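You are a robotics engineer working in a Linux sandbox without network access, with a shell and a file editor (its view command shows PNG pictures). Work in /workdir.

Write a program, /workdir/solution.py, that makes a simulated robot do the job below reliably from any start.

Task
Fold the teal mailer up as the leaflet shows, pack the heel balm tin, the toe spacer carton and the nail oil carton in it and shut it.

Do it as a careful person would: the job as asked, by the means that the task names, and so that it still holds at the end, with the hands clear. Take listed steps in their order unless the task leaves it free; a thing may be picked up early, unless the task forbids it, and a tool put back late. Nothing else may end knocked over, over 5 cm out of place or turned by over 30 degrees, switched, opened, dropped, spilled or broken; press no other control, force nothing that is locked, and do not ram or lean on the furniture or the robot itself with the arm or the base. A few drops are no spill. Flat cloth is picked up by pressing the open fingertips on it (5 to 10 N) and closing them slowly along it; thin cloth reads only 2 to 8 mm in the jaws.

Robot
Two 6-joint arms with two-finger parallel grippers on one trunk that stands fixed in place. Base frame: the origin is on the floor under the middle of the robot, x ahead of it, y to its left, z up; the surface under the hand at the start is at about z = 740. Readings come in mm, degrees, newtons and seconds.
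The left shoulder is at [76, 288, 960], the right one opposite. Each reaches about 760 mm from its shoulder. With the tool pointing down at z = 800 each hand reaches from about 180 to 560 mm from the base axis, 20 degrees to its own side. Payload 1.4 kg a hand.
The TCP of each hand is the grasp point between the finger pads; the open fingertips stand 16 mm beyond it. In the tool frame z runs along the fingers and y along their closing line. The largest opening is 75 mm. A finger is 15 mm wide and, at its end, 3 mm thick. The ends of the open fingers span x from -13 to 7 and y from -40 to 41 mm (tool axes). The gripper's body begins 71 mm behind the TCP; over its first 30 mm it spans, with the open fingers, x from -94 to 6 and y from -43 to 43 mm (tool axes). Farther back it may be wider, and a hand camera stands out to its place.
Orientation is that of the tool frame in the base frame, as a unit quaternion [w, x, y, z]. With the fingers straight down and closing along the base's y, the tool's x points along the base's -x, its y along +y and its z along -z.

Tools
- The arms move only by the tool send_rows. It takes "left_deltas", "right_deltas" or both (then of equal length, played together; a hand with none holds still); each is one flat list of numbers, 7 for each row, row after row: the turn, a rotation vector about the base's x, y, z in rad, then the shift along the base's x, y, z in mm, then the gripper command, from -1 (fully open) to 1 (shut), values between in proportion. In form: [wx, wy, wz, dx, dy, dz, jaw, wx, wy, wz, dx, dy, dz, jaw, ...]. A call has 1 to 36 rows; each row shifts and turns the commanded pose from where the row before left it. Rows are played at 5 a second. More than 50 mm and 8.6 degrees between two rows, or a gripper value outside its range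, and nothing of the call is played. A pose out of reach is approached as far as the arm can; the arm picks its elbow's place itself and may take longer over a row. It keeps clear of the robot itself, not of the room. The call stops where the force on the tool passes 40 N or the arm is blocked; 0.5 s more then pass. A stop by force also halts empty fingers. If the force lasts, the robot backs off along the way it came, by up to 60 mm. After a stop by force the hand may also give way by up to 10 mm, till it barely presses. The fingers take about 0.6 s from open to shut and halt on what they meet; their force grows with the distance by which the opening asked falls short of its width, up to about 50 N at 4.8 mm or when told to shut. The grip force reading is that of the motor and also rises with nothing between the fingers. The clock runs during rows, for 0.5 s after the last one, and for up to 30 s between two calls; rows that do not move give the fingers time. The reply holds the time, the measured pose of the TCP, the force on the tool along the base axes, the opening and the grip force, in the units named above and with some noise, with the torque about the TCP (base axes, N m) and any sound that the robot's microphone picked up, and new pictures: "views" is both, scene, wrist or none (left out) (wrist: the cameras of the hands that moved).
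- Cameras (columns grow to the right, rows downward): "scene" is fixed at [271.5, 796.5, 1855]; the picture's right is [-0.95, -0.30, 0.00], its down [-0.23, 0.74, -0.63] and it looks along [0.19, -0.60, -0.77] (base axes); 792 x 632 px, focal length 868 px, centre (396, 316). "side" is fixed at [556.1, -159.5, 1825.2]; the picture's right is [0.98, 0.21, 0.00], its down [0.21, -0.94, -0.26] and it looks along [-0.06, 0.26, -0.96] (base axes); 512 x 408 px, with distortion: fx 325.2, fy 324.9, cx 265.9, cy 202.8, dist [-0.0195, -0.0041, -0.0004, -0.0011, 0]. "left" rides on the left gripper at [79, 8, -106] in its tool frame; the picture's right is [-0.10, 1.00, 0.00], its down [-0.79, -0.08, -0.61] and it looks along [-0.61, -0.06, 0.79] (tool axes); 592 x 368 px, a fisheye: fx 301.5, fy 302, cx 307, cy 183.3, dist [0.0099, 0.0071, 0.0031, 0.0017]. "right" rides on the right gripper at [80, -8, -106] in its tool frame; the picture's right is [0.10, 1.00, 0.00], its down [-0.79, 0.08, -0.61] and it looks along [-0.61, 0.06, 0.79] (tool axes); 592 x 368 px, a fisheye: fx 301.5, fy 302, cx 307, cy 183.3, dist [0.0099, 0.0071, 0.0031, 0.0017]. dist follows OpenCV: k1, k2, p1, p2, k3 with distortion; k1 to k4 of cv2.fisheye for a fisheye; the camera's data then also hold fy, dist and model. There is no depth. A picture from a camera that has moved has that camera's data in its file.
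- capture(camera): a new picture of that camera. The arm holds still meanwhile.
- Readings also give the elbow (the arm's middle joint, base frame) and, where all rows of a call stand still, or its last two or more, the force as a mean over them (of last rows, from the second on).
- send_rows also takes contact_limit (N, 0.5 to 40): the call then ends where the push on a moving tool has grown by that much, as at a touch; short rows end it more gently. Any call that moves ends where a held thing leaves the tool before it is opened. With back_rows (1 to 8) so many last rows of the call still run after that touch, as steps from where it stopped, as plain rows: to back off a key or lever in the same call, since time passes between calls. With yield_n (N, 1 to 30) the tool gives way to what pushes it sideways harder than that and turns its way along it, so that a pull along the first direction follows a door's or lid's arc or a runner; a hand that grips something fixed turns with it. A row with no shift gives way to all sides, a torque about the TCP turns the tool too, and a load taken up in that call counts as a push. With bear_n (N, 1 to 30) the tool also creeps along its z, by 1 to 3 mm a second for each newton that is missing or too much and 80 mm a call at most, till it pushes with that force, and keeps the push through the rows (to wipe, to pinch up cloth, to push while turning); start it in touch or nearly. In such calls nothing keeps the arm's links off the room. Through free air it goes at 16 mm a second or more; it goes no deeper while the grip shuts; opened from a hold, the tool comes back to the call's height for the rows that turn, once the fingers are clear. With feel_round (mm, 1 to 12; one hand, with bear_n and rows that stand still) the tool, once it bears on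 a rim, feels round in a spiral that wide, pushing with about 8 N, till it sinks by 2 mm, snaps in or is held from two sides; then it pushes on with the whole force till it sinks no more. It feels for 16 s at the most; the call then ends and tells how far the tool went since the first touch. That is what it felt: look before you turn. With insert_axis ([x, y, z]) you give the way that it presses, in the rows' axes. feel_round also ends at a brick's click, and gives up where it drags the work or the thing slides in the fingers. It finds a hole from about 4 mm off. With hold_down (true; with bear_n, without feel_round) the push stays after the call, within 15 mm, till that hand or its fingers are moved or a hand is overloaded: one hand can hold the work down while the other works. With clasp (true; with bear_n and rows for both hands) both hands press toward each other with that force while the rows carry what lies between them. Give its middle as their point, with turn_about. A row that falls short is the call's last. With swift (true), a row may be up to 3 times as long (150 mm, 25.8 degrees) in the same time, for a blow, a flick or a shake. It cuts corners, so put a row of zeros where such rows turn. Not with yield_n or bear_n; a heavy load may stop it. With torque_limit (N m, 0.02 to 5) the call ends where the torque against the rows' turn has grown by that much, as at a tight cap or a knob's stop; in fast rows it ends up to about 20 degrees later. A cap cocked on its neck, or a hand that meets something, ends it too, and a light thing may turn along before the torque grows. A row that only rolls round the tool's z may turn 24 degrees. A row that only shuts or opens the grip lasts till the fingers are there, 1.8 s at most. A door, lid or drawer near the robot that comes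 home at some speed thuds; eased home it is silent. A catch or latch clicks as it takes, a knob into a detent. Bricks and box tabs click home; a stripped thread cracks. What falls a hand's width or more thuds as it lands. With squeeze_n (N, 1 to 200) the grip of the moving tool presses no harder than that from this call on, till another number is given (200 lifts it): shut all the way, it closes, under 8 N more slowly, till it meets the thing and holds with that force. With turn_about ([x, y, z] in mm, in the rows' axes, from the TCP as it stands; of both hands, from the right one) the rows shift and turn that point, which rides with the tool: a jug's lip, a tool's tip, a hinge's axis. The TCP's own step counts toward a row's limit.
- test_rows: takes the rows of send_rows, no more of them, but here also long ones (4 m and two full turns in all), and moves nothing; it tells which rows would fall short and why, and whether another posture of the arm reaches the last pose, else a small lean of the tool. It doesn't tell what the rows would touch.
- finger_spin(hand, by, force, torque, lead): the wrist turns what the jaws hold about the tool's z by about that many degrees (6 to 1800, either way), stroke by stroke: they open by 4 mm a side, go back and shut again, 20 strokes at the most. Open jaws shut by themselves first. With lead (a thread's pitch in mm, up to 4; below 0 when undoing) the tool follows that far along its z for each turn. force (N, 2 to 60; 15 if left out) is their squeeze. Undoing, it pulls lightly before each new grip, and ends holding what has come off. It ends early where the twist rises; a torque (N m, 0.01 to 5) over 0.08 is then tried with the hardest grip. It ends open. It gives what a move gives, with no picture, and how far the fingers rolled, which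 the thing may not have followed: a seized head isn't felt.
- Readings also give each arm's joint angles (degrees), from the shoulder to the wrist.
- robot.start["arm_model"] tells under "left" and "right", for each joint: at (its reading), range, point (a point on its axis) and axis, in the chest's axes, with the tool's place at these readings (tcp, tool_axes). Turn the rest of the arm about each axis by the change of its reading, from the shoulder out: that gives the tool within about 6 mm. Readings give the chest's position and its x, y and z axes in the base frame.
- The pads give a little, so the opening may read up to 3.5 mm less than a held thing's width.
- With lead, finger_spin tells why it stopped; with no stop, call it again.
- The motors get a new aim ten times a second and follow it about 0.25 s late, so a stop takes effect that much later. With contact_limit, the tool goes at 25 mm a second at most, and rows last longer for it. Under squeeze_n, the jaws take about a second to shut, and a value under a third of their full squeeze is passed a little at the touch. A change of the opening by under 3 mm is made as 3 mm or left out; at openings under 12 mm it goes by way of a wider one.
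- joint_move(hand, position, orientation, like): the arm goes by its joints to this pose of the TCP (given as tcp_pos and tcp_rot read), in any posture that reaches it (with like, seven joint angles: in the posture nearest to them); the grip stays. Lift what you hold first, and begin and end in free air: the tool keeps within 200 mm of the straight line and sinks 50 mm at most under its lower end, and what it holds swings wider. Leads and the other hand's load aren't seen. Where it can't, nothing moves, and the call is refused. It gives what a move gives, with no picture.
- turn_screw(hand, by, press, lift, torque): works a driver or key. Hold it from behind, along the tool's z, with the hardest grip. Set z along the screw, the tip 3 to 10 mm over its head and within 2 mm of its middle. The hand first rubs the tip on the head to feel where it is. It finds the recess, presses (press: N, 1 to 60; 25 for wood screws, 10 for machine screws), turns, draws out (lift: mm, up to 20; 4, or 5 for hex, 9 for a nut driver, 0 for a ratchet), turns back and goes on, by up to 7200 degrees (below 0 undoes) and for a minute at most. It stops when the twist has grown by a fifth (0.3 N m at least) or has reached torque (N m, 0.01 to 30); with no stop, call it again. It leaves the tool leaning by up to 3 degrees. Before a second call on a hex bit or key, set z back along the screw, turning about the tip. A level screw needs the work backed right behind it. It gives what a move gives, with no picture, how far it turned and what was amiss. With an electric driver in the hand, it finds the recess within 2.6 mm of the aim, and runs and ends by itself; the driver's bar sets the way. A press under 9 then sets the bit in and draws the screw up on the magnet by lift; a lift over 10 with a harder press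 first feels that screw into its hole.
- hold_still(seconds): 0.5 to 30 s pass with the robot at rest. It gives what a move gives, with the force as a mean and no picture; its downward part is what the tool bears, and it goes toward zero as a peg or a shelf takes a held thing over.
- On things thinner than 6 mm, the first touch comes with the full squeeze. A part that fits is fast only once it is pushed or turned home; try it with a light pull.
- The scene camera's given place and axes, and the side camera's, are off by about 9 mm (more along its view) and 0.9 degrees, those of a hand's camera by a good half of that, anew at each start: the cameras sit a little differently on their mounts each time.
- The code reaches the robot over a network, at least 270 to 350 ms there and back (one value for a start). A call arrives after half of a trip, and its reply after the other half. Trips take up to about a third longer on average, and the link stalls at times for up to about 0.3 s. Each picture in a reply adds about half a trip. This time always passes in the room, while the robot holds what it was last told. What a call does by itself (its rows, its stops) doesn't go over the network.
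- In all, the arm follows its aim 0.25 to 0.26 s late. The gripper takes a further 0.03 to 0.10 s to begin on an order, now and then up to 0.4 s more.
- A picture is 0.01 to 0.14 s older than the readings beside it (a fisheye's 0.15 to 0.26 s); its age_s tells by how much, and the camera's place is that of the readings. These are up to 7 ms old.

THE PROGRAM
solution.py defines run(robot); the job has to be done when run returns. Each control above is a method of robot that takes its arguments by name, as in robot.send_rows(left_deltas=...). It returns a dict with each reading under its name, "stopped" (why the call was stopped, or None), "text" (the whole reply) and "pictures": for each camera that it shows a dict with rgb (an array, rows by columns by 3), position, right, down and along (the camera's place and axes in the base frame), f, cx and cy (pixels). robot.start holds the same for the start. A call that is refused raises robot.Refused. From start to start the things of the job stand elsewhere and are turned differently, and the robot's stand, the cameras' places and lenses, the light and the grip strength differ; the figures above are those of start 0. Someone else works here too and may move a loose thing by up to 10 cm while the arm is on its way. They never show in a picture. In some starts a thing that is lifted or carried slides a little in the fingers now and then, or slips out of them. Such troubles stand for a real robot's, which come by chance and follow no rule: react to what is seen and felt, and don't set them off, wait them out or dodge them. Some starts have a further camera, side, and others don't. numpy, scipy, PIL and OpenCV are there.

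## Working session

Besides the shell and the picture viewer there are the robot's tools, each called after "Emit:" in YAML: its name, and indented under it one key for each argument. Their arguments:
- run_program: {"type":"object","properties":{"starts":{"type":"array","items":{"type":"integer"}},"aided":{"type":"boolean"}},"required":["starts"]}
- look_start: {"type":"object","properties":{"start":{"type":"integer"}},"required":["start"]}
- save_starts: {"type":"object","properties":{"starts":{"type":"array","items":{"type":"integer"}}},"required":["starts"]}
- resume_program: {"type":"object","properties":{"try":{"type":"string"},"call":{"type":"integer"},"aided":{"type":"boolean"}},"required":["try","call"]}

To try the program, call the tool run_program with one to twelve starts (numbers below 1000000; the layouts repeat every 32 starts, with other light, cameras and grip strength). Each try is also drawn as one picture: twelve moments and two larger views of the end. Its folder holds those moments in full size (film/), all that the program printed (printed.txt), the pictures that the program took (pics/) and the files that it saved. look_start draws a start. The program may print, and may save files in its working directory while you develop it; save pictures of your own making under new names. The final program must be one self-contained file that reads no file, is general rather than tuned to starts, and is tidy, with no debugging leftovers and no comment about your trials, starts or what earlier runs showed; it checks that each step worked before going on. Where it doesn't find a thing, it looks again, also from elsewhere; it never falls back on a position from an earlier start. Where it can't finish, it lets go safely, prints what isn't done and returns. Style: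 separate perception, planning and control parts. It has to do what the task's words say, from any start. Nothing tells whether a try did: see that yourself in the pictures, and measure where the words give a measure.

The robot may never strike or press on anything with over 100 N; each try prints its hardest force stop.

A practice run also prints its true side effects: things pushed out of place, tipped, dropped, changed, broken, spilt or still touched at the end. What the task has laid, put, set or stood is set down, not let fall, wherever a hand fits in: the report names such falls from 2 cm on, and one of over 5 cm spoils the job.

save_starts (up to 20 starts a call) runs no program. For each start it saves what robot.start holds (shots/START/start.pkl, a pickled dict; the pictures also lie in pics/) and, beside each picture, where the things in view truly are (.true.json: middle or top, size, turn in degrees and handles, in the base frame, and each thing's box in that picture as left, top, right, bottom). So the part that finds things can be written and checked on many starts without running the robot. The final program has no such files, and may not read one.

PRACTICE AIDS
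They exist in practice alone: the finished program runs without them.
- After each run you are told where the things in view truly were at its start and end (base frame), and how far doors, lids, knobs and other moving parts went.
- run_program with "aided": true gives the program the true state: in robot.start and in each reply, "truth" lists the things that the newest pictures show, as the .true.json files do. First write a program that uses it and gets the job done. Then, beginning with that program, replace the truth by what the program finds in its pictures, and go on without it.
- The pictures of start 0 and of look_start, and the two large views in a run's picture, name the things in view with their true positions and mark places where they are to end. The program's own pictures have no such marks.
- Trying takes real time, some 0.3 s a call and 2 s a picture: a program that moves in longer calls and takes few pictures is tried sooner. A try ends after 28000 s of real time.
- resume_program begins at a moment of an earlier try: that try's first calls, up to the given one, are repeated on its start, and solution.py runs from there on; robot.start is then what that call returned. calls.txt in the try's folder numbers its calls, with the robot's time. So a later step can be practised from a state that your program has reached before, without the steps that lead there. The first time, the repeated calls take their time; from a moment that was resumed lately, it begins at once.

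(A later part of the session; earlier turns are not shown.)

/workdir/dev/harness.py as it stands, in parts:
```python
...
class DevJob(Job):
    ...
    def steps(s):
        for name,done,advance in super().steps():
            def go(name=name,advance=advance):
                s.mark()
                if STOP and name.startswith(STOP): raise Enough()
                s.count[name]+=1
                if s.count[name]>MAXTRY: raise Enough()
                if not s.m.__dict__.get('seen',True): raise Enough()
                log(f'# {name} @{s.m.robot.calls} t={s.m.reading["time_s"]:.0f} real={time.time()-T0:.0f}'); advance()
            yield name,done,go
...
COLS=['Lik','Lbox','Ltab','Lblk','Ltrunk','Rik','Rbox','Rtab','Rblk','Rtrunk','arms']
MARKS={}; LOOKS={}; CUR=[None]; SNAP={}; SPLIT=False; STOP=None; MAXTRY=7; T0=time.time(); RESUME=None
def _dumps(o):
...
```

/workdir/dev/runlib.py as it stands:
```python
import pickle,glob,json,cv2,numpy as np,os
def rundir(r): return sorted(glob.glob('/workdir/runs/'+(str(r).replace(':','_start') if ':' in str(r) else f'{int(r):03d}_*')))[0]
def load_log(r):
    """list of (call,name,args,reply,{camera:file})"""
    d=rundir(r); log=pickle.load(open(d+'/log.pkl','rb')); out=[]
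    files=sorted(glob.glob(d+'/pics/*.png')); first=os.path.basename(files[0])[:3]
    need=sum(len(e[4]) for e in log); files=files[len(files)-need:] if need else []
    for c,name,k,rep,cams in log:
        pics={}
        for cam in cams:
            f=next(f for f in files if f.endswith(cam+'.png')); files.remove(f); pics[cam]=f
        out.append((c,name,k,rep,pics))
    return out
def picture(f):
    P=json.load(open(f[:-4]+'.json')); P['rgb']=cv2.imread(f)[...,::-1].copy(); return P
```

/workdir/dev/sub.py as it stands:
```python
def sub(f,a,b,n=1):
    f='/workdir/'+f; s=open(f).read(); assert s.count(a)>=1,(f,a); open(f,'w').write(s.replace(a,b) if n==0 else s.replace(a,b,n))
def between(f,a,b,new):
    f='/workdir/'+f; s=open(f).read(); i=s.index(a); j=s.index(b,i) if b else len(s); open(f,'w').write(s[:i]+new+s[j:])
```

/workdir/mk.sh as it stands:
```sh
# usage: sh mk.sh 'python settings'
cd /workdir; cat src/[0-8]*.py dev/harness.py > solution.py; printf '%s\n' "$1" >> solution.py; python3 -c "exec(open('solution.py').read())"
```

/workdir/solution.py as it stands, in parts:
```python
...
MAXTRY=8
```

```bash
cd /workdir && cat src/50_plan.py
```

```text
# ======================================================================
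# Planning: hand poses, rehearsal of a move, choice of its postures
# ======================================================================

PARK = vec(-25, 5, 90, 82, 65, -30)
ANYHOW, FROM_OUTSIDE, WITH_PALM = 1, 2, 3


class Trouble(Exception):
    """A step did not go as it should."""


class Way:
    """A waypoint: the tool's `point` is to be `at` a place, with axes R.

    What is left out stays as it was.  `force` is the push that the hand is to
    exert, `shut` tells the fingers to squeeze (`opening` is then what they are
    expected to reach), `touch` tells which panels the fingers may lie
    against, and how, and `folds` the crease angles that are expected there.
    """

    KEPT = ('at', 'R', 'point', 'opening', 'shut', 'force', 'touch')

    def __init__(self, at=None, R=None, point=None, opening=None, shut=None, force=None,
                 touch=None, folds=None, place=None, frame=None, step=25., turn=6., rows=1):
        self.at, self.R, self.point, self.opening = at, R, point, opening
        self.shut, self.force, self.touch = shut, force, touch
        self.folds, self.place, self.frame = folds or {}, place, frame
        self.step, self.turn, self.rows = step, turn, rows

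    def following(self, last, place):
        """This waypoint in the robot's frame, filled in from the one before."""
        turn, origin = frame_of(place if self.frame is None else self.frame)
        full = Way(step=self.step, turn=self.turn, rows=self.rows)
        for key in self.KEPT:
            value = getattr(self, key)
            if value is None:
                value = getattr(last, key)
            elif key in ('at', 'R', 'force'):
                value = turn @ value + (origin if key == 'at' else 0.)
            setattr(full, key, value)
        return full

    def tcp(self):
        return self.at - self.R @ self.point


def free_way(hand, q, opening):
    *_, p, R = forward(hand, q)
    return Way(p + R @ TIP, R, TIP, opening, False, np.zeros(3), {})


class Track:
    """The poses on the way from one full waypoint to the next."""

    def __init__(self, a, b, coarse=False):
        swing = turn_of(b.R @ a.R.T)
        length, angle = np.linalg.norm(b.at - a.at), np.linalg.norm(swing)
        if coarse:
            count = max(length / 30., angle / 15., 1.)
        else:
            count = max(length / b.step, angle / b.turn, np.linalg.norm(b.force - a.force) / 3.,
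                        b.rows)
        self.share = share = np.arange(1., np.ceil(count) + 1.) / np.ceil(count)
        self.R = np.array([rotation(swing * t) @ a.R for t in share])
        self.point, self.force = self.between(a.point, b.point), self.between(a.force, b.force)
        self.p = self.between(a.at, b.at) - apply(self.R, self.point)
        self.opening = self.between(a.opening, b.opening)

    def between(self, a, b):
        return a + np.multiply.outer(self.share, b - a)


class Block:
    """Something on the table that the hands and the mailer have to keep clear of."""

    def __init__(self, place, half, top):
        self.place, self.half, self.top = np.array(place, float), np.array(half, float), top

    def gap(self, points):
        turn, origin = frame_of(self.place)
        local = (points - origin) @ turn
        beside = np.maximum(np.abs(local[..., :2]) - self.half, 0.)
        return np.sqrt((beside ** 2).sum(-1) + np.maximum(local[..., 2] - self.top, 0.) ** 2)


class Item(Block):
    """One of the things to be packed; its long side lies along its yaw."""

    def __init__(self, name, colour, half, height, squeeze=None):
        super().__init__((0., 0., 0.), half, height)
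        self.name, self.colour, self.height, self.squeeze = name, colour, height, squeeze
        self.round = half[0] == half[1]

    @property
    def bottom(self):
        return self.top - self.height


def room_around(balls, places, frames, blocks, touch=None):
    """Room between an arm and each of: mailer, table, other things, trunk; per posture.

    Toward the fingertips less room is asked for, and none at the tips themselves.
    """
    turn = rz(places[:, 2])
    local = (balls[:, :-5] - np.c_[places[:, :2], np.full(len(places), TABLE_Z)][:, None]) @ turn
    beside, before = offsets_from_panels(local, frames)
    gaps = np.hypot(beside, before) - CARD / 2 - RADII[:-5]
    if touch is not None:
        pose, panel = np.nonzero(touch)
        behind = np.where((beside[pose, panel] < 1.) & (touch[pose, panel] == FROM_OUTSIDE)[:, None],
                          7. - before[pose, panel] - RADII[:-5], 99.)
        may_touch = np.where((touch[pose, panel] == WITH_PALM)[:, None], IS_HAND[:-5], IS_FINGER[:-5])
        gaps[pose, panel] = np.where(may_touch, behind, gaps[pose, panel])
    counted = FROM_TIP[:-5] > 10.
    scale = np.clip(FROM_TIP[:-5] / 50., 0.25, 1.)
    near = [gaps.min(1), local[..., 2] - RADII[:-5], np.full(local.shape[:2], 99.)]
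    for block in blocks:
        near[2] = np.minimum(near[2], block.gap(balls[:, :-5]) - RADII[:-5])
    return np.c_[np.stack([(g / scale)[:, counted].min(1) for g in near], 1),
                 gap_to_trunk(balls).min(1)]


class Mover:
    """What rehearsing a move and making it have in common."""

    def __init__(self, box, stance, blocks):
        self.box, self.stance, self.blocks = box, stance, blocks
        self.grips, self.load = {}, None

    def advance(self, hand, way, coarse=False):
        """Takes over a waypoint; gives the track to it and the mailer as it was before."""
        before = self.box.folded({})
        if way.place is not None:
            self.box.place = np.array(way.place, float)
        for name, angle in way.folds.items():
            self.box[name] = angle
        last, self.stance[hand] = self.stance[hand], way.following(self.stance[hand], self.box.place)
        return Track(last, self.stance[hand], coarse), before

    def here(self, hand):
        """Place of the hand's tool point and its axes, in the mailer's frame."""
        turn, origin = frame_of(self.box.place)
        return (self.stance[hand].at - origin) @ turn, turn.T @ self.stance[hand].R


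class Rehearsal(Mover):
    """Goes through a move in thought and tells how much room it leaves."""

    def __init__(self, start):
        super().__init__(start.box.folded({}), dict(start.stance), list(start.blocks))
        self.grips, self.load, self.samples = dict(start.grips), start.load, []

    def note(self, places, angles, moving=None, track=None):
        sample, n = {'places': places, 'angles': angles}, len(places)
        for hand, way in self.stance.items():
            touch = np.zeros((n, len(PANELS)), int)
            for name, how in way.touch.items():
                touch[:, INDEX[name]] = how
            if hand == moving:
                sample[hand] = track.p, track.R, track.opening, track.point, track.force, touch
            else:
                standing = way.tcp(), way.R, way.opening, way.point, way.force
                sample[hand] = *(np.array([part] * n, float) for part in standing), touch
        self.samples.append(sample)

    def reach(self, hand, way):
        self.stance[hand] = way.following(free_way(hand, PARK, self.stance[hand].opening), self.box.place)
        self.imagine({})

    def move(self, hand, *ways, **_):
        for way in ways:
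            track, before = self.advance(hand, way, coarse=True)
            self.note(track.between(before.place, self.box.place),
                      track.between(before.angles, self.box.angles), hand, track)

    def park(self, hand):
        self.stance[hand] = free_way(hand, PARK, self.stance[hand].opening)

    def imagine(self, folds):
        """Also asks for room with the creases at these angles."""
        self.note(self.box.place[None].copy(), self.box.folded(folds).angles[None])

    def look(self, *_, **__):
        pass

    def look_at(self, _):
        pass

    def push_home(self, *_, **__):
        pass

    def check_home(self, *_):
        pass

    def until_clicks(self, _, attempts):
        return attempts[:1]

    def check_grip(self, *_, **__):
        pass

    def margins(self):
        """For each pose: the room of each arm (limits, four kinds of gap), then between the arms."""
        places, angles = (np.concatenate([s[key] for s in self.samples]) for key in ('places', 'angles'))
        frames = panel_frames(angles)
        columns, commanded = [], []
        for hand in SIDE:
            p, R, opening, point, force, touch = map(np.concatenate, zip(*(s[hand] for s in self.samples)))
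            q, margin = inverse(hand, p, R)
            balls = arm_balls(hand, q, opening) + (p - forward(hand, q)[4])[:, None]
            room = room_around(balls, places, frames, self.blocks, touch)
            hard = np.linalg.norm(force, axis=1) > 5.
            if hard.any():
                q = q[hard] + wind_up(hand, q[hard], point[hard], force[hard])
                balls[hard] = arm_balls(hand, q, opening[hard])
                margin[hard] = np.minimum(margin[hard], np.minimum(q - JOINT_LOW, JOINT_HIGH - q).min(1))
                room[hard, -1] = gap_to_trunk(balls[hard]).min(1)
            columns += [2. * margin[:, None], room]
            commanded.append(balls)
        return np.hstack(columns + [gap_between_arms(*commanded)[:, None]])


def tunable(**limits):
    """Marks a move whose named arguments may be chosen: (least, usual, most) for each."""
    def mark(move):
        move.limits = limits
        return move
    return mark


def rate(start, move, choice):
    """A smooth measure of the room that a move leaves, and the least room."""
    rehearsal = Rehearsal(start)
    move(rehearsal, **choice)
    margins = rehearsal.margins()
    least = margins.min()
    return least - 4. * np.log(np.exp((least - margins) / 4.).sum(1).mean()), least


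def tune(start, move, options, enough=10., trials=160):
    """The arguments for a move, near to those of one of the options, that leave room; and that room."""
    random = np.random.default_rng(0)
    names = list(move.limits)
    low, usual, high = np.array([move.limits[name] for name in names], float).reshape(-1, 3).T
    rated = []
    for option in options:
        choice = {**dict(zip(names, usual)), **option}
        rated.append((*rate(start, move, choice), choice))
        if rated[-1][1] >= enough:
            return choice, rated[-1][1]
    best = None
    for score, least, choice in sorted(rated, key=lambda r: -r[0])[:3]:
        values = first = vec(*(choice[name] for name in names))
        spread = 0.08
        for _ in range(trials if names else 0):
            change = random.normal(0., spread, len(names)) * (high - low)
            if random.random() < .2:
                change = (first - values) * random.random()
            varied = np.clip(values + change * (random.random(len(names)) < 0.4), low, high)
            trial = {**choice, **dict(zip(names, varied))}
            new_score, new_least = rate(start, move, trial)
            new_score -= 8. * (((varied - first) / (high - low)) ** 2).sum()
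            spread = np.clip(spread * (1.3 if new_score > score else 0.96), 0.02, 0.2)
            if new_score > score:
                score, least, choice, values = new_score, new_least, trial, varied
            if least >= enough:
                return choice, least
        if best is None or least > best[1]:
            best = choice, least
    return best


def free_route(start, hand, q_from, q_to, opening, bulk):
    """Postures by which an arm gets through free air from one posture to another."""
    other = start.stance[OTHER[hand]]
    other_balls = arm_balls(OTHER[hand], inverse(OTHER[hand], other.tcp(), other.R)[0][None],
                            vec(other.opening))
    R, p = panel_frames(start.box.angles)

    def room(q):
        n = len(q)
        balls = arm_balls(hand, q, np.full(n, opening))
        frames = np.broadcast_to(R, (n,) + R.shape), np.broadcast_to(p, (n,) + p.shape)
        around = room_around(balls, np.tile(start.box.place, (n, 1)), frames, start.blocks)
        tips = balls[:, FROM_TIP < 1.]
        turn, origin = frame_of(start.box.place)
        beside = np.hypot(*offsets_from_panels((tips - origin) @ turn, frames)).min((1, 2)) - bulk
        return np.c_[around, tips[..., 2].min(1) - TABLE_Z - bulk, beside, gap_between_arms(balls, other_balls)].min(1)

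    def is_free(i, j):
        share = np.linspace(0., 1., int(cost[i, j] / 15.) + 2)
        need = np.minimum(own[i] - 4. + .1 * share * cost[i, j], own[j] - 4. + .1 * (1. - share) * cost[i, j])
        return (room(nodes[i] + share[:, None] * (nodes[j] - nodes[i])) >= np.minimum(need, asked)).all()

    random = np.random.default_rng(0)
    for asked in (25., 12., 4., 2., -8.):
        nodes = np.vstack([q_from, q_to, postures_around(hand, q_from, q_to, random)])
        own, tcp = room(nodes), forward(hand, nodes)[4]
        cost = np.linalg.norm(tcp[:, None] - tcp, axis=2) + 3. * np.abs(nodes[:, None] - nodes).max(2) + 30.
        unfit, checked = np.nonzero(own[2:] < min(asked, own[:2].min() + 10.))[0] + 2, set()
        cost[unfit] = cost[:, unfit] = np.inf
        while route := shortest_route(cost):
            for i, j in set(zip(route, route[1:])) - checked:
                checked.add((i, j))
                if not is_free(i, j):
                    cost[i, j] = cost[j, i] = np.inf
                    break
            else:
                return nodes[route]
    raise Trouble(f'the {hand} arm finds no free way')


def postures_around(hand, q_from, q_to, random):
    """Postures that may serve as stages on an arm's way."""
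    postures = [PARK]
    for q in (q_from, q_to, (q_from + q_to) / 2):
        *_, tcp, axes = forward(hand, q)
        home = unit(shoulder(hand) - tcp)
        shifts = [60 * Z, 120 * Z, 190 * Z, -60 * axes[:, 2], -120 * axes[:, 2], 50 * home + 20 * Z, 100 * home + 50 * Z]
        shifts += list(random.normal(0., 70., (14, 3)) + 70 * Z)
        lifted, margin = inverse(hand, tcp + np.array(shifts), np.tile(axes, (len(shifts), 1, 1)))
        postures += list(lifted[margin > 3.]) + [q - vec(0., rise, 0., 0., 0., 0.) for rise in (8., 18.)]
        postures += [(q + PARK) / 2 + random.normal(0., 10., 6) for _ in range(4)]
    return np.clip(postures, JOINT_LOW + 2., JOINT_HIGH - 2.)


def shortest_route(cost):
    """Cheapest chain of nodes from node 0 to node 1, or None."""
    total, came_from = cost[0].copy(), np.zeros(len(cost), int)
    total[0] = 0.
    for _ in range(4):
        via = total[:, None] + cost
        better = via.min(0) < total
        came_from[better], total[better] = via.argmin(0)[better], via.min(0)[better]
    if not np.isfinite(total[1]):
        return None
    route = [1]
    while route[-1]:
        route.append(int(came_from[route[-1]]))
    return route[::-1]
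```

```bash
cd /workdir && for s in 1 2 3 4 6 7 9 22; do echo "== $s"; sed -n '/# fold up the back wall/,/# fold in the left/p' runs/053_start$s/trace.txt | grep -E ' = |look lr|leant|stopped:' | cut -c1-150 | sed 's/the right forearm leant on something/LEANT/' | awk '/LEANT/{n++; next} {if(n) print "      LEANT x" n; n=0; print}' ; done; cat src/20_arm.py | sed -n 55,116p
```

```text
== 1
 = pin_for_lid Rbox=7@2/7 u=-21 v=28 lean_u=-41 lean_v=14 camera=82 
 = lift_lid Lbox=13@13/21 lean=0 azimuth=185 push=8 
   [60] look lr 0.96 [414 148 88] err [-1 -1 -1] ba=17(+1) 
 = set_back_wall Lik=11@0/28 first_lean=18 last_lean=10 first_along=52 last_along=50 last_tilt=30 angle=155 
      LEANT x4
   [73] look lr 0.94 moved[-14 48 22] [398 201 109] err [1 -4 -1] fr=59(-3) ba=89(-6) li=-12(+8) LBE=-34(+1) RBE=-34(+2) 
 = carry Rik=12@0/25 lean=10 along=0 tilt=13 left camera=1 [415 120 89]
   [86] look lr 0.94 moved[2 7 0] [417 134 90] err [0 -7 -1] ba=81(-3) 
 = pin_for_lid Rbox=10@2/7 u=-21 v=27 lean_u=-40 lean_v=11 camera=81 
 = set_back_wall Rbox=9@9/18 first_lean=16 last_lean=10 first_along=50 last_along=50 last_tilt=35 angle=158 
      LEANT x3
fold up the back wall: the right arm was stopped: stopped in row 5 (right hand): the arm was blocked (forearm on something outside); the commanded pos
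   [105] look lr 0.95 moved[4 46 16] [419 182 106] err [0 -7 -1] ba=90(-2) li=-17(+2) LBE=-39(-1) RBE=-39(-0) 
== 2
 = pin_for_lid Rbox=8@2/7 u=-20 v=28 lean_u=-41 lean_v=13 camera=81 
 = lift_lid Lbox=12@13/21 lean=0 azimuth=185 push=8 
   [71] look lr 0.97 [421 140 91] err [1 -4 -1] ba=17(+0) 
 = set_back_wall Rbox=15@19/28 first_lean=16 last_lean=10 first_along=50 last_along=50 last_tilt=30 angle=155 
      LEANT x3
fold up the back wall: the right arm was stopped: stopped in row 5 (right hand): the arm was blocked (forearm on something outside); the commanded pos
   [86] look lr 0.94 moved[1 53 13] [420 195 103] err [3 -6 -1] ba=88(-5) li=-12(+8) LBE=-34(+2) RBE=-34(+2) 
 = carry Rik=11@0/25 lean=10 along=0 tilt=13 left camera=1 [415 120 89]
   [99] look lr 0.93 moved[0 10 1] [413 137 91] err [2 -7 -1] ba=81(-3) 
 = pin_for_lid Rbox=10@2/7 u=-21 v=27 lean_u=-40 lean_v=11 camera=81 
 = set_back_wall Rbox=9@9/18 first_lean=16 last_lean=10 first_along=50 last_along=50 last_tilt=35 angle=158 
   [118] look lr 0.92 [413 138 91] err [2 -8 -1] ba=89(-2) li=-15(+2) 
== 3
 = pin_for_lid Rbox=7@2/7 u=-21 v=28 lean_u=-41 lean_v=13 camera=82 
 = lift_lid Lbox=14@13/21 lean=0 azimuth=185 push=8 
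   [73] look lr 0.91 [421 153 90] err [-5 5 0] ba=17(+1) 
 = set_back_wall Lik=10@0/28 first_lean=16 last_lean=10 first_along=50 last_along=50 last_tilt=30 angle=155 
      LEANT x4
   [87] look lr 0.90 moved[-17 48 27] [403 206 116] err [-3 1 0] fr=59(-2) ba=87(-2) li=-13(+2) LBE=-31(+0) RBE=-32(-0) 
== 4
 = pin_for_lid Rbox=8@2/7 u=-20 v=28 lean_u=-41 lean_v=13 camera=82 
 = lift_lid Lbox=13@13/21 lean=0 azimuth=185 push=8 
   [60] look lr 0.97 [434 130 89] err [-9 16 2] ba=17(+0) 
 = set_back_wall Rbox=13@19/28 first_lean=16 last_lean=10 first_along=50 last_along=50 last_tilt=30 angle=155 
      LEANT x3
fold up the back wall: the right arm was stopped: stopped in row 5 (right hand): the arm was blocked (forearm on something outside); the commanded pos
   [76] look lr 0.92 moved[1 57 13] [435 188 102] err [-9 15 2] fr=59(-14) ba=85(-4) li=-12(+6) LBE=-34(+2) RBE=-34(+1) 
 = carry Rik=11@0/25 lean=10 along=0 tilt=13 left camera=1 [415 120 89]
   [89] look lr 0.95 [418 108 88] err [-6 14 2] ba=82(-2) 
 = pin_for_lid Rbox=10@6/7 u=-21 v=29 lean_u=-39 lean_v=15 camera=78 
   [99] look lr 0.83 [412 158 79] err [-8 15 2]  
 = carry Rik=12@0/23 lean=10 along=0 tilt=13 left camera=1 [415 120 89]
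   [112] look lr 0.95 moved[-0 -12 0] [421 93 87] err [-6 16 2] RBE=-26(-5) 
 = pin_for_lid Rbox=10@6/7 u=-21 v=27 lean_u=-39 lean_v=14 camera=78 
 = set_back_wall Rbox=9@9/18 first_lean=15 last_lean=11 first_along=50 last_along=50 last_tilt=36 angle=158 
      LEANT x3
fold up the back wall: the right arm was stopped: stopped in row 5 (right hand): the arm was blocked (forearm on something outside); the commanded pos
   [132] look lr 0.96 moved[-1 55 13] [422 148 101] err [-8 16 2] fr=59(-3) ba=89(-1) li=-16(+2) LBE=-37(-0) RBE=-37(-1) 
== 6
 = pin_for_lid Rbox=8@2/7 u=-21 v=28 lean_u=-41 lean_v=14 camera=81 
 = lift_lid Lbox=13@13/21 lean=0 azimuth=185 push=8 
   [84] look lr 0.90 [424 170 90] err [-1 3 -0] ba=17(+0) 
 = set_back_wall Rbox=14@19/28 first_lean=20 last_lean=12 first_along=52 last_along=44 last_tilt=30 angle=155 
      LEANT x4
   [98] look lr 0.94 moved[-18 52 23] [404 222 114] err [1 3 -0] fr=59(-11) ba=86(-4) li=-12(+6) LBE=-34(-1) RBE=-34(+1) 
 = carry Rik=12@0/25 lean=10 along=0 tilt=13 left camera=1 [415 140 89]
   [112] look lr 0.96 [414 143 90] err [2 3 -0] ba=81(-2) 
 = pin_for_lid Rbox=9@2/7 u=-21 v=29 lean_u=-40 lean_v=13 camera=81 
 = set_back_wall Rbox=9@9/18 first_lean=16 last_lean=10 first_along=50 last_along=50 last_tilt=36 angle=158 
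      LEANT x4
   [129] look lr 0.95 moved[0 54 12] [413 200 102] err [2 -0 -0] fr=59(-14) ba=88(-1) 
== 7
 = pin_for_lid Rbox=7@2/7 u=-21 v=28 lean_u=-41 lean_v=14 camera=82 
 = lift_lid Lbox=13@13/21 lean=0 azimuth=185 push=8 
   [60] look lr 0.95 [410 159 87] err [1 -0 -0] ba=17(+0) 
 = set_back_wall Lik=11@0/28 first_lean=20 last_lean=12 first_along=52 last_along=44 last_tilt=30 angle=155 
      LEANT x4
   [74] look lr 0.95 moved[-14 55 21] [395 216 108] err [3 -1 -0] fr=59(-3) ba=84(-4) li=-11(+6) LBE=-32(+2) RBE=-32(+2) 
 = carry Rik=11@0/25 lean=10 along=0 tilt=13 left camera=1 [415 120 89]
   [87] look lr 0.93 moved[-0 7 1] [412 130 90] err [2 -2 -0] ba=80(-2) 
 = pin_for_lid Rbox=9@2/7 u=-21 v=28 lean_u=-40 lean_v=13 camera=81 
 = set_back_wall Rbox=10@9/18 first_lean=16 last_lean=10 first_along=50 last_along=50 last_tilt=35 angle=158 
      LEANT x3
fold up the back wall: the right arm was stopped: stopped in row 5 (right hand): the arm was blocked (forearm on something outside); the commanded pos
   [106] look lr 0.96 moved[2 53 12] [414 183 101] err [2 -2 0] ba=89(-1) LBE=-36(-1) RBE=-36(-0) 
== 9
 = pin_for_lid Rbox=7@2/7 u=-21 v=28 lean_u=-41 lean_v=13 camera=83 
 = lift_lid Lbox=13@13/21 lean=0 azimuth=185 push=8 
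   [62] look lr 0.96 [418 143 89] err [2 -3 -1] ba=17(+0) 
 = set_back_wall Lik=13@0/28 first_lean=16 last_lean=10 first_along=50 last_along=50 last_tilt=30 angle=155 
      LEANT x5
   [77] look lr 0.96 moved[-20 45 27] [398 189 116] err [3 -4 -1] fr=59(-0) ba=86(-6) li=-12(+8) LBE=-31(-3) RBE=-31(+3) 
 = carry Rik=11@0/25 lean=10 along=0 tilt=13 left camera=1 [415 120 89]
   [90] look lr 0.96 moved[-0 8 0] [411 135 91] err [4 -7 -2] ba=80(-4) 
 = pin_for_lid Rbox=7@2/7 u=-21 v=27 lean_u=-40 lean_v=14 camera=82 
 = set_back_wall Rbox=9@10/19 first_lean=16 last_lean=9 first_along=50 last_along=50 last_tilt=30 angle=158 
      LEANT x3
fold up the back wall: the right arm was stopped: stopped in row 5 (right hand): the arm was blocked (forearm on something outside); the commanded pos
   [109] look lr 0.94 moved[1 49 10] [411 184 101] err [4 -7 -1] ba=90(-1) LBE=-36(-2) RBE=-36(+0) 
== 22
 = pin_for_lid Rbox=7@2/7 u=-21 v=28 lean_u=-41 lean_v=13 camera=83 
 = lift_lid Lbox=12@13/21 lean=0 azimuth=185 push=8 
   [60] look lr 0.94 [464 149 88] err [-10 2 -0] ba=17(-0) 
 = set_back_wall Rbox=10@19/28 first_lean=20 last_lean=12 first_along=52 last_along=44 last_tilt=30 angle=155 
      LEANT x3
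   [74] look lr 0.91 moved[-20 40 29] [444 191 117] err [-9 2 0] fr=59(-0) ba=82(-7) li=-13(+10) LBE=-30(-4) RBE=-30(+2) 
 = carry Rik=11@0/25 lean=10 along=55 tilt=13 left camera=1 [455 120 89]
   [87] look lr 0.96 [464 124 89] err [-8 0 0]  
 = pin_for_lid Rbox=7@2/7 u=-20 v=29 lean_u=-40 lean_v=13 camera=82 
 = set_back_wall Rbox=10@10/19 first_lean=16 last_lean=10 first_along=50 last_along=50 last_tilt=35 angle=158 
      LEANT x3
   [105] look lr 0.96 moved[-18 43 26] [446 167 115] err [-9 0 -0] fr=59(-1) ba=88(-2) LBE=-35(+0) RBE=-35(+0) 


def wind_up(hand, q, point, force):
    """How far beyond each of a stack of postures to command the joints for a push at a tool point."""
    *_, p, R = forward(hand, q[:, None] + np.vstack([np.zeros(6), 0.01 * np.eye(6)]))
    moved = p + apply(R, point[:, None])
    levers = (moved[:, 1:] - moved[:, :1]) / 1000. / np.radians(0.01)
    return apply(levers, force) / JOINT_STIFFNESS


def hand_shape():
    """Balls that stand for the hand: centres, radii and the finger (0: none) of each."""
    balls = []
    depth = (0, 16, 36, 46, 61, 78)
    back_edge, thickness = (-6, -20, -48, -62, -94, -94), (3, 7, 14, 18, 24, 24)
    for finger, d in itertools.product((1, -1), (0, 6, 12, 19, 27, 36, 46, 56, 68)):
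        back, half = np.interp(d, depth, back_edge), np.interp(d, depth, thickness) / 2
        for x in np.linspace(7 - half, back + half, 2 + d // 19):
            balls.append((x, finger * half, 16 - d, half, finger))
    balls += [(x, y, -78, 17, 0) for x in (-9, -32, -55, -79) for y in (-28, 0, 28)]
    balls += [(-44, 0, z, 34, 0) for z in (-115, -140, -166, -185)]
    balls += [(x, 0, z, r, 0) for x, z, r in ((5, -135, 9), (20, -131, 8), (35, -127, 8),
                                              (50, -122, 8), (63, -118, 8), (83, -111, 20))]
    balls = np.array(balls, float)
    return balls[:, :3], balls[:, 3], balls[:, 4]


HAND_CENTRES, HAND_RADII, HAND_FINGER = hand_shape()
RADII = np.r_[HAND_RADII, [34., 34., 36., 42.], [40.] * 7, [40.] * 5]
IS_FINGER = np.r_[HAND_FINGER != 0, [False] * 16]
IS_CAMERA = np.r_[HAND_CENTRES[:, 0] > 10., [False] * 16]
FROM_TIP = np.r_[16. - HAND_CENTRES[:, 2], [300.] * 16]
IS_HAND = (FROM_TIP < 100.) & ~IS_CAMERA


def arm_balls(hand, q, opening):
    """Centres of the balls that cover hand and arm, for a stack of postures."""
    start, elbow, wrist, centre, p, R = forward(hand, q)
    local = HAND_CENTRES + opening[:, None, None] / 2 * HAND_FINGER[:, None] * Y
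    across = heading(90. - SIDE[hand] * q[:, 0])
    motor, above = np.cross(unit(centre - wrist), across), np.cross(unit(wrist - elbow), across)
    links = [a[:, None] + (b - a)[:, None] * np.arange(1, n + 1)[:, None] / n for a, b, n in (
        (centre, centre + 74. * motor, 2), (centre, wrist, 2),
        (wrist + 10. * above, elbow + 25. * above, 7), (elbow, start, 5))]
    return np.concatenate([local @ transposed(R) + p[:, None]] + links, 1)


def gap_to_trunk(balls):
    """Room between each ball of hand and wrist and the plate that carries the arms."""
    b = balls[:, :-12]
    ahead = np.maximum(b[..., 0] - np.where(IS_CAMERA[:-12], 150., 183.), 0.)
    return np.hypot(ahead, np.maximum(b[..., 2] - 880., 0.)) - RADII[:-12] - 12.


def gap_between_arms(a, b):
    """Room between the arms beyond what the robot itself insists on."""
    big = RADII > 6.
    a, b, r = a[:, big], b[:, big], (RADII + np.where(IS_CAMERA, 4., 12.))[big]
    square = (a * a).sum(2)[:, :, None] + (b * b).sum(2)[:, None] - 2 * a @ transposed(b)
    return (np.sqrt(np.maximum(square, 0.)) - r[:, None] - r).min((1, 2))
```

```bash
cd /workdir && sh mk.sh "RESUME=('053_start1',60); SNAP={'set_back_wall':('scene',)}; SPLIT=True; MAXTRY=1" && cat dev/pic.py | head -30; ls runs/053_start1/pics | head -5
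```

```text
# pic.py RUN cols scale crop(x0,y0,x1,y1 or -) calls...
import sys; sys.path.insert(0,'/workdir/dev')
from runlib import *
log=load_log(sys.argv[1]); cols,sc=int(sys.argv[2]),float(sys.argv[3]); crop=None if sys.argv[4]=='-' else [int(x) for x in sys.argv[4].split(',')]
ims=[]
for c in sys.argv[5:]:
    e=next(e for e in log if e[0]>=int(c) and e[4])
    for cam,f in e[4].items():
        im=cv2.imread(f)
        if crop and cam=='scene': im=im[crop[1]:crop[3],crop[0]:crop[2]]
        k=sc if cam=='scene' or not crop else (crop[3]-crop[1])*sc/im.shape[0]
        im=cv2.resize(im,None,fx=k,fy=k,interpolation=cv2.INTER_AREA if k<1 else cv2.INTER_CUBIC); cv2.putText(im,str(e[0]),(3,14),0,.5,(0,0,255),1); ims.append(im)
rows=[ims[i:i+cols] for i in range(0,len(ims),cols)]
rows=[np.hstack([cv2.copyMakeBorder(i,0,max(j.shape[0] for j in r)-i.shape[0],0,2,0) for i in r]) for r in rows]
W=max(r.shape[1] for r in rows); cv2.imwrite('/workdir/v/a.png',np.vstack([cv2.copyMakeBorder(r,0,2,0,W-r.shape[1],0) for r in rows]))
000_left.json
000_left.png
000_right.json
000_right.png
000_scene.json
```

Emit:
resume_program:
  try: "053_start1"
  call: 60
  aided: true

```text
start 1: the program ran to its end; ended at 155 s after 7 calls; force stops 0; side effects: parcel is still touched; parcel front is still touched; picture: runs/054_start1/film.png
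truly, at the start (base frame, mm): teal mailer middle [471.0, 233.0, 741.0], turned -78.0 degrees; heel balm tin middle [454.0, -249.0, 756.0], turned 8.0 degrees; teal mailer inside top [475.0, 234.0, 743.0], turned -78.0 degrees; toe spacer carton middle [435.0, -170.0, 756.0], turned 14.0 degrees; nail oil carton middle [418.0, -97.0, 757.0], turned 19.0 degrees; teal mailer front wall middle [381.0, 213.0, 741.0], turned to 0.0 degrees (shut 90.0, open 0.0); teal mailer right front ear middle [409.0, 89.0, 741.0], turned to -0.0 degrees (shut 90.0, open 0.0); order board middle [436.0, -173.0, 744.0], turned 14.0 degrees; teal mailer left front ear middle [355.0, 338.0, 741.0], turned to -0.0 degrees (shut 90.0, open 0.0); teal mailer right outer wall middle [500.0, 101.0, 741.0], turned to 0.0 degrees (shut 90.0, open 0.0); teal mailer right wall top middle [507.0, 67.0, 741.0], turned to 0.0 degrees (shut 90.0, open 0.0); teal mailer left outer wall middle [443.0, 365.0, 741.0], turned to 0.0 degrees (shut 90.0, open 0.0); teal mailer right inner wall middle [515.0, 34.0, 741.0], turned to 0.0 degrees (shut 90.0, open 0.0); teal mailer back wall middle [562.0, 253.0, 741.0], turned to -0.0 degrees (shut 90.0, open 0.0); teal mailer left wall top middle [435.0, 399.0, 741.0], turned to 0.0 degrees (shut 90.0, open 0.0); teal mailer right back ear middle [588.0, 128.0, 741.0], turned to 0.0 degrees (shut 90.0, open 0.0)
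truly, at the end (base frame, mm): teal mailer middle [414.0, 132.0, 741.0], turned -1.0 degrees; heel balm tin middle [454.0, -249.0, 756.0], turned 8.0 degrees; teal mailer inside top [414.0, 136.0, 743.0], turned -1.0 degrees; toe spacer carton middle [435.0, -170.0, 756.0], turned 14.0 degrees; nail oil carton middle [418.0, -97.0, 757.0], turned 19.0 degrees; teal mailer front wall middle [413.0, 49.0, 764.0], turned to 45.7 degrees (shut 90.0, open 0.0); teal mailer left front ear middle [286.0, 50.0, 762.0], turned to -4.6 degrees (shut 90.0, open 0.0); teal mailer left outer wall middle [279.0, 134.0, 742.0], turned to 0.2 degrees (shut 90.0, open 0.0); teal mailer back wall middle [415.0, 224.0, 751.0], turned to 16.8 degrees (shut 90.0, open 0.0); teal mailer left wall top middle [244.0, 135.0, 742.0], turned to -0.0 degrees (shut 90.0, open 0.0); teal mailer right front ear middle [540.0, 47.0, 762.0], turned to -4.6 degrees (shut 90.0, open 0.0); teal mailer right outer wall middle [549.0, 131.0, 742.0], turned to 0.2 degrees (shut 90.0, open 0.0); teal mailer left back ear middle [288.0, 224.0, 750.0], turned to 0.3 degrees (shut 90.0, open 0.0); teal mailer left inner wall middle [210.0, 135.0, 742.0], turned to -0.0 degrees (shut 90.0, open 0.0); teal mailer right wall top middle [584.0, 130.0, 742.0], turned to 0.1 degrees (shut 90.0, open 0.0); teal mailer right back ear middle [543.0, 221.0, 750.0], turned to 0.1 degrees (shut 90.0, open 0.0)
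truly, parts that move: teal mailer front wall turns from 90 (shut) to 0 (open) degrees: 0 at the start, 0 to 145 on the way, 45.7 at the end; teal mailer right front ear turns from 90 (shut) to 0 (open) degrees: -0 at the start, -14.7 to -0 on the way, -4.6 at the end; teal mailer left front ear turns from 90 (shut) to 0 (open) degrees: -0 at the start, -14.7 to -0 on the way, -4.6 at the end; teal mailer right outer wall turns from 90 (shut) to 0 (open) degrees: 0 at the start, 0 to 0.3 on the way, 0.2 at the end; teal mailer right wall top turns from 90 (shut) to 0 (open) degrees: 0 at the start, 0 to 0.1 on the way, 0.1 at the end; teal mailer left outer wall turns from 90 (shut) to 0 (open) degrees: 0 at the start, 0 to 0.4 on the way, 0.2 at the end; teal mailer right inner wall turns from 90 (shut) to 0 (open) degrees: 0 at the start, 0 to 0 on the way, 0 at the end; teal mailer back wall turns from 90 (shut) to 0 (open) degrees: -0 at the start, -0 to 17.6 on the way, 16.8 at the end
stopped
wall 12:13:56 12:14:22 calls 67 time 153.3 real 26
```

```bash
cd /workdir && cat runs/054_start1/trace.txt | cut -c1-200
```

```text
   [63] look lr 0.95 [414 148 88] err [-1 -1 -1]  
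# fold up the front wall @63 t=145 real=7
 = slide Lik=11@0/9 right [415 120 89]
      ~64 move r at [-22 20 11] short [-3 -2 3] w 0.0
   [67] look lr 0.95 moved[-2 10 -0] [414 132 89] err [-1 -2 -1]  
stopped
wall 12:13:56 12:14:22 calls 67 time 153.3 real 26
```

```bash
cd /workdir && python3 - <<'EOF'
exec(open('dev/sub.py').read())
sub('dev/harness.py',"""        for name,done,advance in super().steps():
            def go(name=name,advance=advance):""","""        skip=bool(FROM)
        for name,done,advance in super().steps():
            skip=skip and not name.startswith(FROM)
            if skip: continue
            def go(name=name,advance=advance):""")
sub('dev/harness.py',"STOP=None; MAXTRY=7;","STOP=None; FROM=None; MAXTRY=7;")
EOF
sh mk.sh "RESUME=('053_start1',60); FROM='fold up the back'; SNAP={'set_back_wall':('scene',)}; SPLIT=True; MAXTRY=1"
```

```text
(no output)
```

Emit:
resume_program:
  try: "053_start1"
  call: 60
  aided: true

```text
start 1: the program ran to its end; ended at 235 s after 59 calls; force stops 0; side effects: none; picture: runs/055_start1/film.png
truly, at the start (base frame, mm): teal mailer middle [471.0, 233.0, 741.0], turned -78.0 degrees; heel balm tin middle [454.0, -249.0, 756.0], turned 8.0 degrees; teal mailer inside top [475.0, 234.0, 743.0], turned -78.0 degrees; toe spacer carton middle [435.0, -170.0, 756.0], turned 14.0 degrees; nail oil carton middle [418.0, -97.0, 757.0], turned 19.0 degrees; teal mailer front wall middle [381.0, 213.0, 741.0], turned to 0.0 degrees (shut 90.0, open 0.0); teal mailer right front ear middle [409.0, 89.0, 741.0], turned to -0.0 degrees (shut 90.0, open 0.0); order board middle [436.0, -173.0, 744.0], turned 14.0 degrees; teal mailer left front ear middle [355.0, 338.0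, 741.0], turned to -0.0 degrees (shut 90.0, open 0.0); teal mailer right outer wall middle [500.0, 101.0, 741.0], turned to 0.0 degrees (shut 90.0, open 0.0); teal mailer right wall top middle [507.0, 67.0, 741.0], turned to 0.0 degrees (shut 90.0, open 0.0); teal mailer left outer wall middle [443.0, 365.0, 741.0], turned to 0.0 degrees (shut 90.0, open 0.0); teal mailer right inner wall middle [515.0, 34.0, 741.0], turned to 0.0 degrees (shut 90.0, open 0.0); teal mailer back wall middle [562.0, 253.0, 741.0], turned to -0.0 degrees (shut 90.0, open 0.0); teal mailer left wall top middle [435.0, 399.0, 741.0], turned to 0.0 degrees (shut 90.0, open 0.0); teal mailer right back ear middle [588.0, 128.0, 741.0], turned to 0.0 degrees (shut 90.0, open 0.0)
truly, at the end (base frame, mm): teal mailer middle [356.0, 211.0, 741.0], turned -92.0 degrees; heel balm tin middle [454.0, -249.0, 756.0], turned 8.0 degrees; teal mailer inside top [360.0, 211.0, 743.0], turned -92.0 degrees; toe spacer carton middle [435.0, -170.0, 756.0], turned 14.0 degrees; nail oil carton middle [418.0, -97.0, 757.0], turned 19.0 degrees; teal mailer left lid wing middle [448.0, 323.0, 862.0], turned to 1.3 degrees (shut 90.0, open 0.0); teal mailer tuck flap middle [474.0, 207.0, 943.0], turned to -1.0 degrees (shut 90.0, open 0.0); teal mailer left front ear middle [290.0, 341.0, 770.0], turned to -4.4 degrees (shut 90.0, open 0.0); teal mailer lid middle [444.0, 208.0, 861.0], turned to -13.1 degrees (shut 90.0, open 0.0); teal mailer left back ear middle [441.0, 330.0, 770.0], turned to -35.2 degrees (shut 90.0, open 0.0); teal mailer left wall top middle [362.0, 381.0, 742.0], turned to -0.0 degrees (shut 90.0, open 0.0); teal mailer left outer wall middle [361.0, 346.0, 742.0], turned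 to 0.1 degrees (shut 90.0, open 0.0); teal mailer left inner wall middle [364.0, 415.0, 742.0], turned to -0.0 degrees (shut 90.0, open 0.0); teal mailer front wall middle [287.0, 214.0, 772.0], turned to 76.6 degrees (shut 90.0, open 0.0); teal mailer back wall middle [421.0, 209.0, 773.0], turned to 83.7 degrees (shut 90.0, open 0.0); teal mailer right lid wing middle [440.0, 93.0, 862.0], turned to 0.1 degrees (shut 90.0, open 0.0)
truly, parts that move: teal mailer front wall turns from 90 (shut) to 0 (open) degrees: 0 at the start, 0 to 85.9 on the way, 76.6 at the end; teal mailer right front ear turns from 90 (shut) to 0 (open) degrees: -0 at the start, -4.6 to -0 on the way, -4.3 at the end; teal mailer left front ear turns from 90 (shut) to 0 (open) degrees: -0 at the start, -4.8 to -0 on the way, -4.4 at the end; teal mailer right outer wall turns from 90 (shut) to 0 (open) degrees: 0 at the start, 0 to 0.7 on the way, 0.6 at the end; teal mailer right wall top turns from 90 (shut) to 0 (open) degrees: 0 at the start, 0 to 0.1 on the way, 0.1 at the end; teal mailer left outer wall turns from 90 (shut) to 0 (open) degrees: 0 at the start, 0 to 0.4 on the way, 0.1 at the end; teal mailer right inner wall turns from 90 (shut) to 0 (open) degrees: 0 at the start, 0 to 0 on the way, 0 at the end; teal mailer back wall turns from 90 (shut) to 0 (open) degrees: -0 at the start, -0 to 158.5 on the way, 83.7 at the end
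fold up the back wall: the right arm was stopped: stopped in row 5 (right hand): the arm was blocked (forearm on something outside); the commanded pose is now the measured one
stopped
wall 12:15:15 12:18:22 calls 119 time 233.1 real 188
```

```bash
cd /workdir && cat runs/055_start1/trace.txt | cut -c1-150 | grep -v "~.* move l"
```

```text
   [63] look lr 0.95 [414 148 88] err [-1 -1 -1]  
# fold up the back wall @63 t=145 real=5
 = set_back_wall Lik=11@0/28 first_lean=18 last_lean=10 first_along=52 last_along=50 last_tilt=30 angle=155 
      ~64 travel l at [325 52 49] short [-1 -1 1] w 0.0
   [66] look l 0.84 [414 149 88] err [-1 0 -1]  
   [68] peek [414 149 88] err [-1 0 -1]  
   [70] peek [414 149 88] err [-1 0 -1] ba=32(+3) li=5(-5) 
   [72] peek [414 149 88] err [-1 0 -1] ba=43(+7) li=8(-8) 
   [74] peek [414 149 88] err [-1 0 -1] ba=54(+8) 
   [76] peek [414 149 88] err [-1 0 -1] ba=67(+5) li=12(-13) 
   [78] peek [414 149 88] err [-1 0 -1] ba=82(+3) li=8(-8) 
   [80] peek [414 149 88] err [-1 0 -1] ba=101(-1) 
   [82] peek [414 149 88] err [-1 0 -1] ba=118(-6) li=4(-4) 
   [84] peek [414 149 88] err [-1 -0 -1] ba=131(-6) li=-4(-9) 
   [86] peek [414 149 88] err [-1 -0 -1] ba=138(+2) li=-12(-16) LBE=-6(+8) tu=-5(+5) 
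   [88] peek [414 149 88] err [-1 -0 -1] ba=149(+6) li=-25(-18) LBE=-34(+36) tu=-9(+9) 
   [90] peek [414 149 88] err [-1 -0 -1] ba=158(-4) li=-33(-10) LBE=-70(+71) RBE=-70(+69) 
   TEXT 91 ['the right forearm leant on something, up to 14 N']
   [92] peek [415 150 88] err [-2 -1 -1] li=-30(+7) LBE=-66(+67) 
   TEXT 93 ['the right forearm leant on something, up to 14 N']
   [94] peek [415 150 88] err [-2 -1 -1]  
   TEXT 95 ['the right forearm leant on something, up to 14 N']
   [96] peek [415 150 88] err [-2 -1 -1]  
   TEXT 97 ['the right forearm leant on something, up to 14 N']
   [98] peek [415 150 88] err [-2 -2 -1]  
   TEXT 99 ['the right forearm leant on something, up to 15 N']
      ~99 travel l at [208 98 271] short [0 -0 -1] w 0.0
   TEXT 100 ['the right forearm leant on something, up to 16 N', 'stops so far: 1', 'stopped in row 5 (right hand): the arm was blocked (forearm on so
      ~100 move r at [3 -12 23] short [0 0 0] w 0.0
fold up the back wall: the right arm was stopped: stopped in row 5 (right hand): the arm was blocked (forearm on something outside); the commanded pos
   TEXT 101 ['stops so far: 1']
      ~101 move r at [-15 3 88] short [9 -8 11] w 0.0
   TEXT 102 ['stops so far: 1']
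   TEXT 103 ['stops so far: 1']
      ~103 travel r at [-514 60 271] short [7 -8 8] w 0.0
   [106] look lr 0.94 moved[3 53 13] [415 206 101] err [1 -5 -1] ba=90(-6) li=-12(+8) LBE=-35(+2) RBE=-35(+2) tu=-1(-1) 
# fold in the left ears @106 t=200 real=127
 = carry Ltrunk=10@24/25 lean=12 along=55 tilt=12 left camera=1 [360 210 -3]
   TEXT 107 ['stops so far: 1']
      ~107 travel l at [-113 55 69] short [2 -0 -0] w 46.4
   [109] look l 0.95 [415 206 101] err [1 -3 -1] fr=59(+0) 
   TEXT 110 ['stops so far: 1']
   TEXT 111 ['stops so far: 1']
   TEXT 112 ['stops so far: 1']
   TEXT 113 ['stops so far: 1']
   TEXT 114 ['stops so far: 1']
   TEXT 115 ['stops so far: 1']
   TEXT 116 ['stops so far: 1']
      ~116 travel l at [-41 149 271] short [-0 0 1] w 43.8
   [119] look lr 0.94 [356 212 -2] err [-1 -3 -1] fr=77(+2) ba=84(+0) 
stopped
wall 12:15:15 12:18:22 calls 119 time 233.1 real 188
```

```bash
cd /workdir && python3 dev/pic.py 055 3 1.3 200,150,520,450 84 86 88 90 92 98
```

```text
(no output)
```

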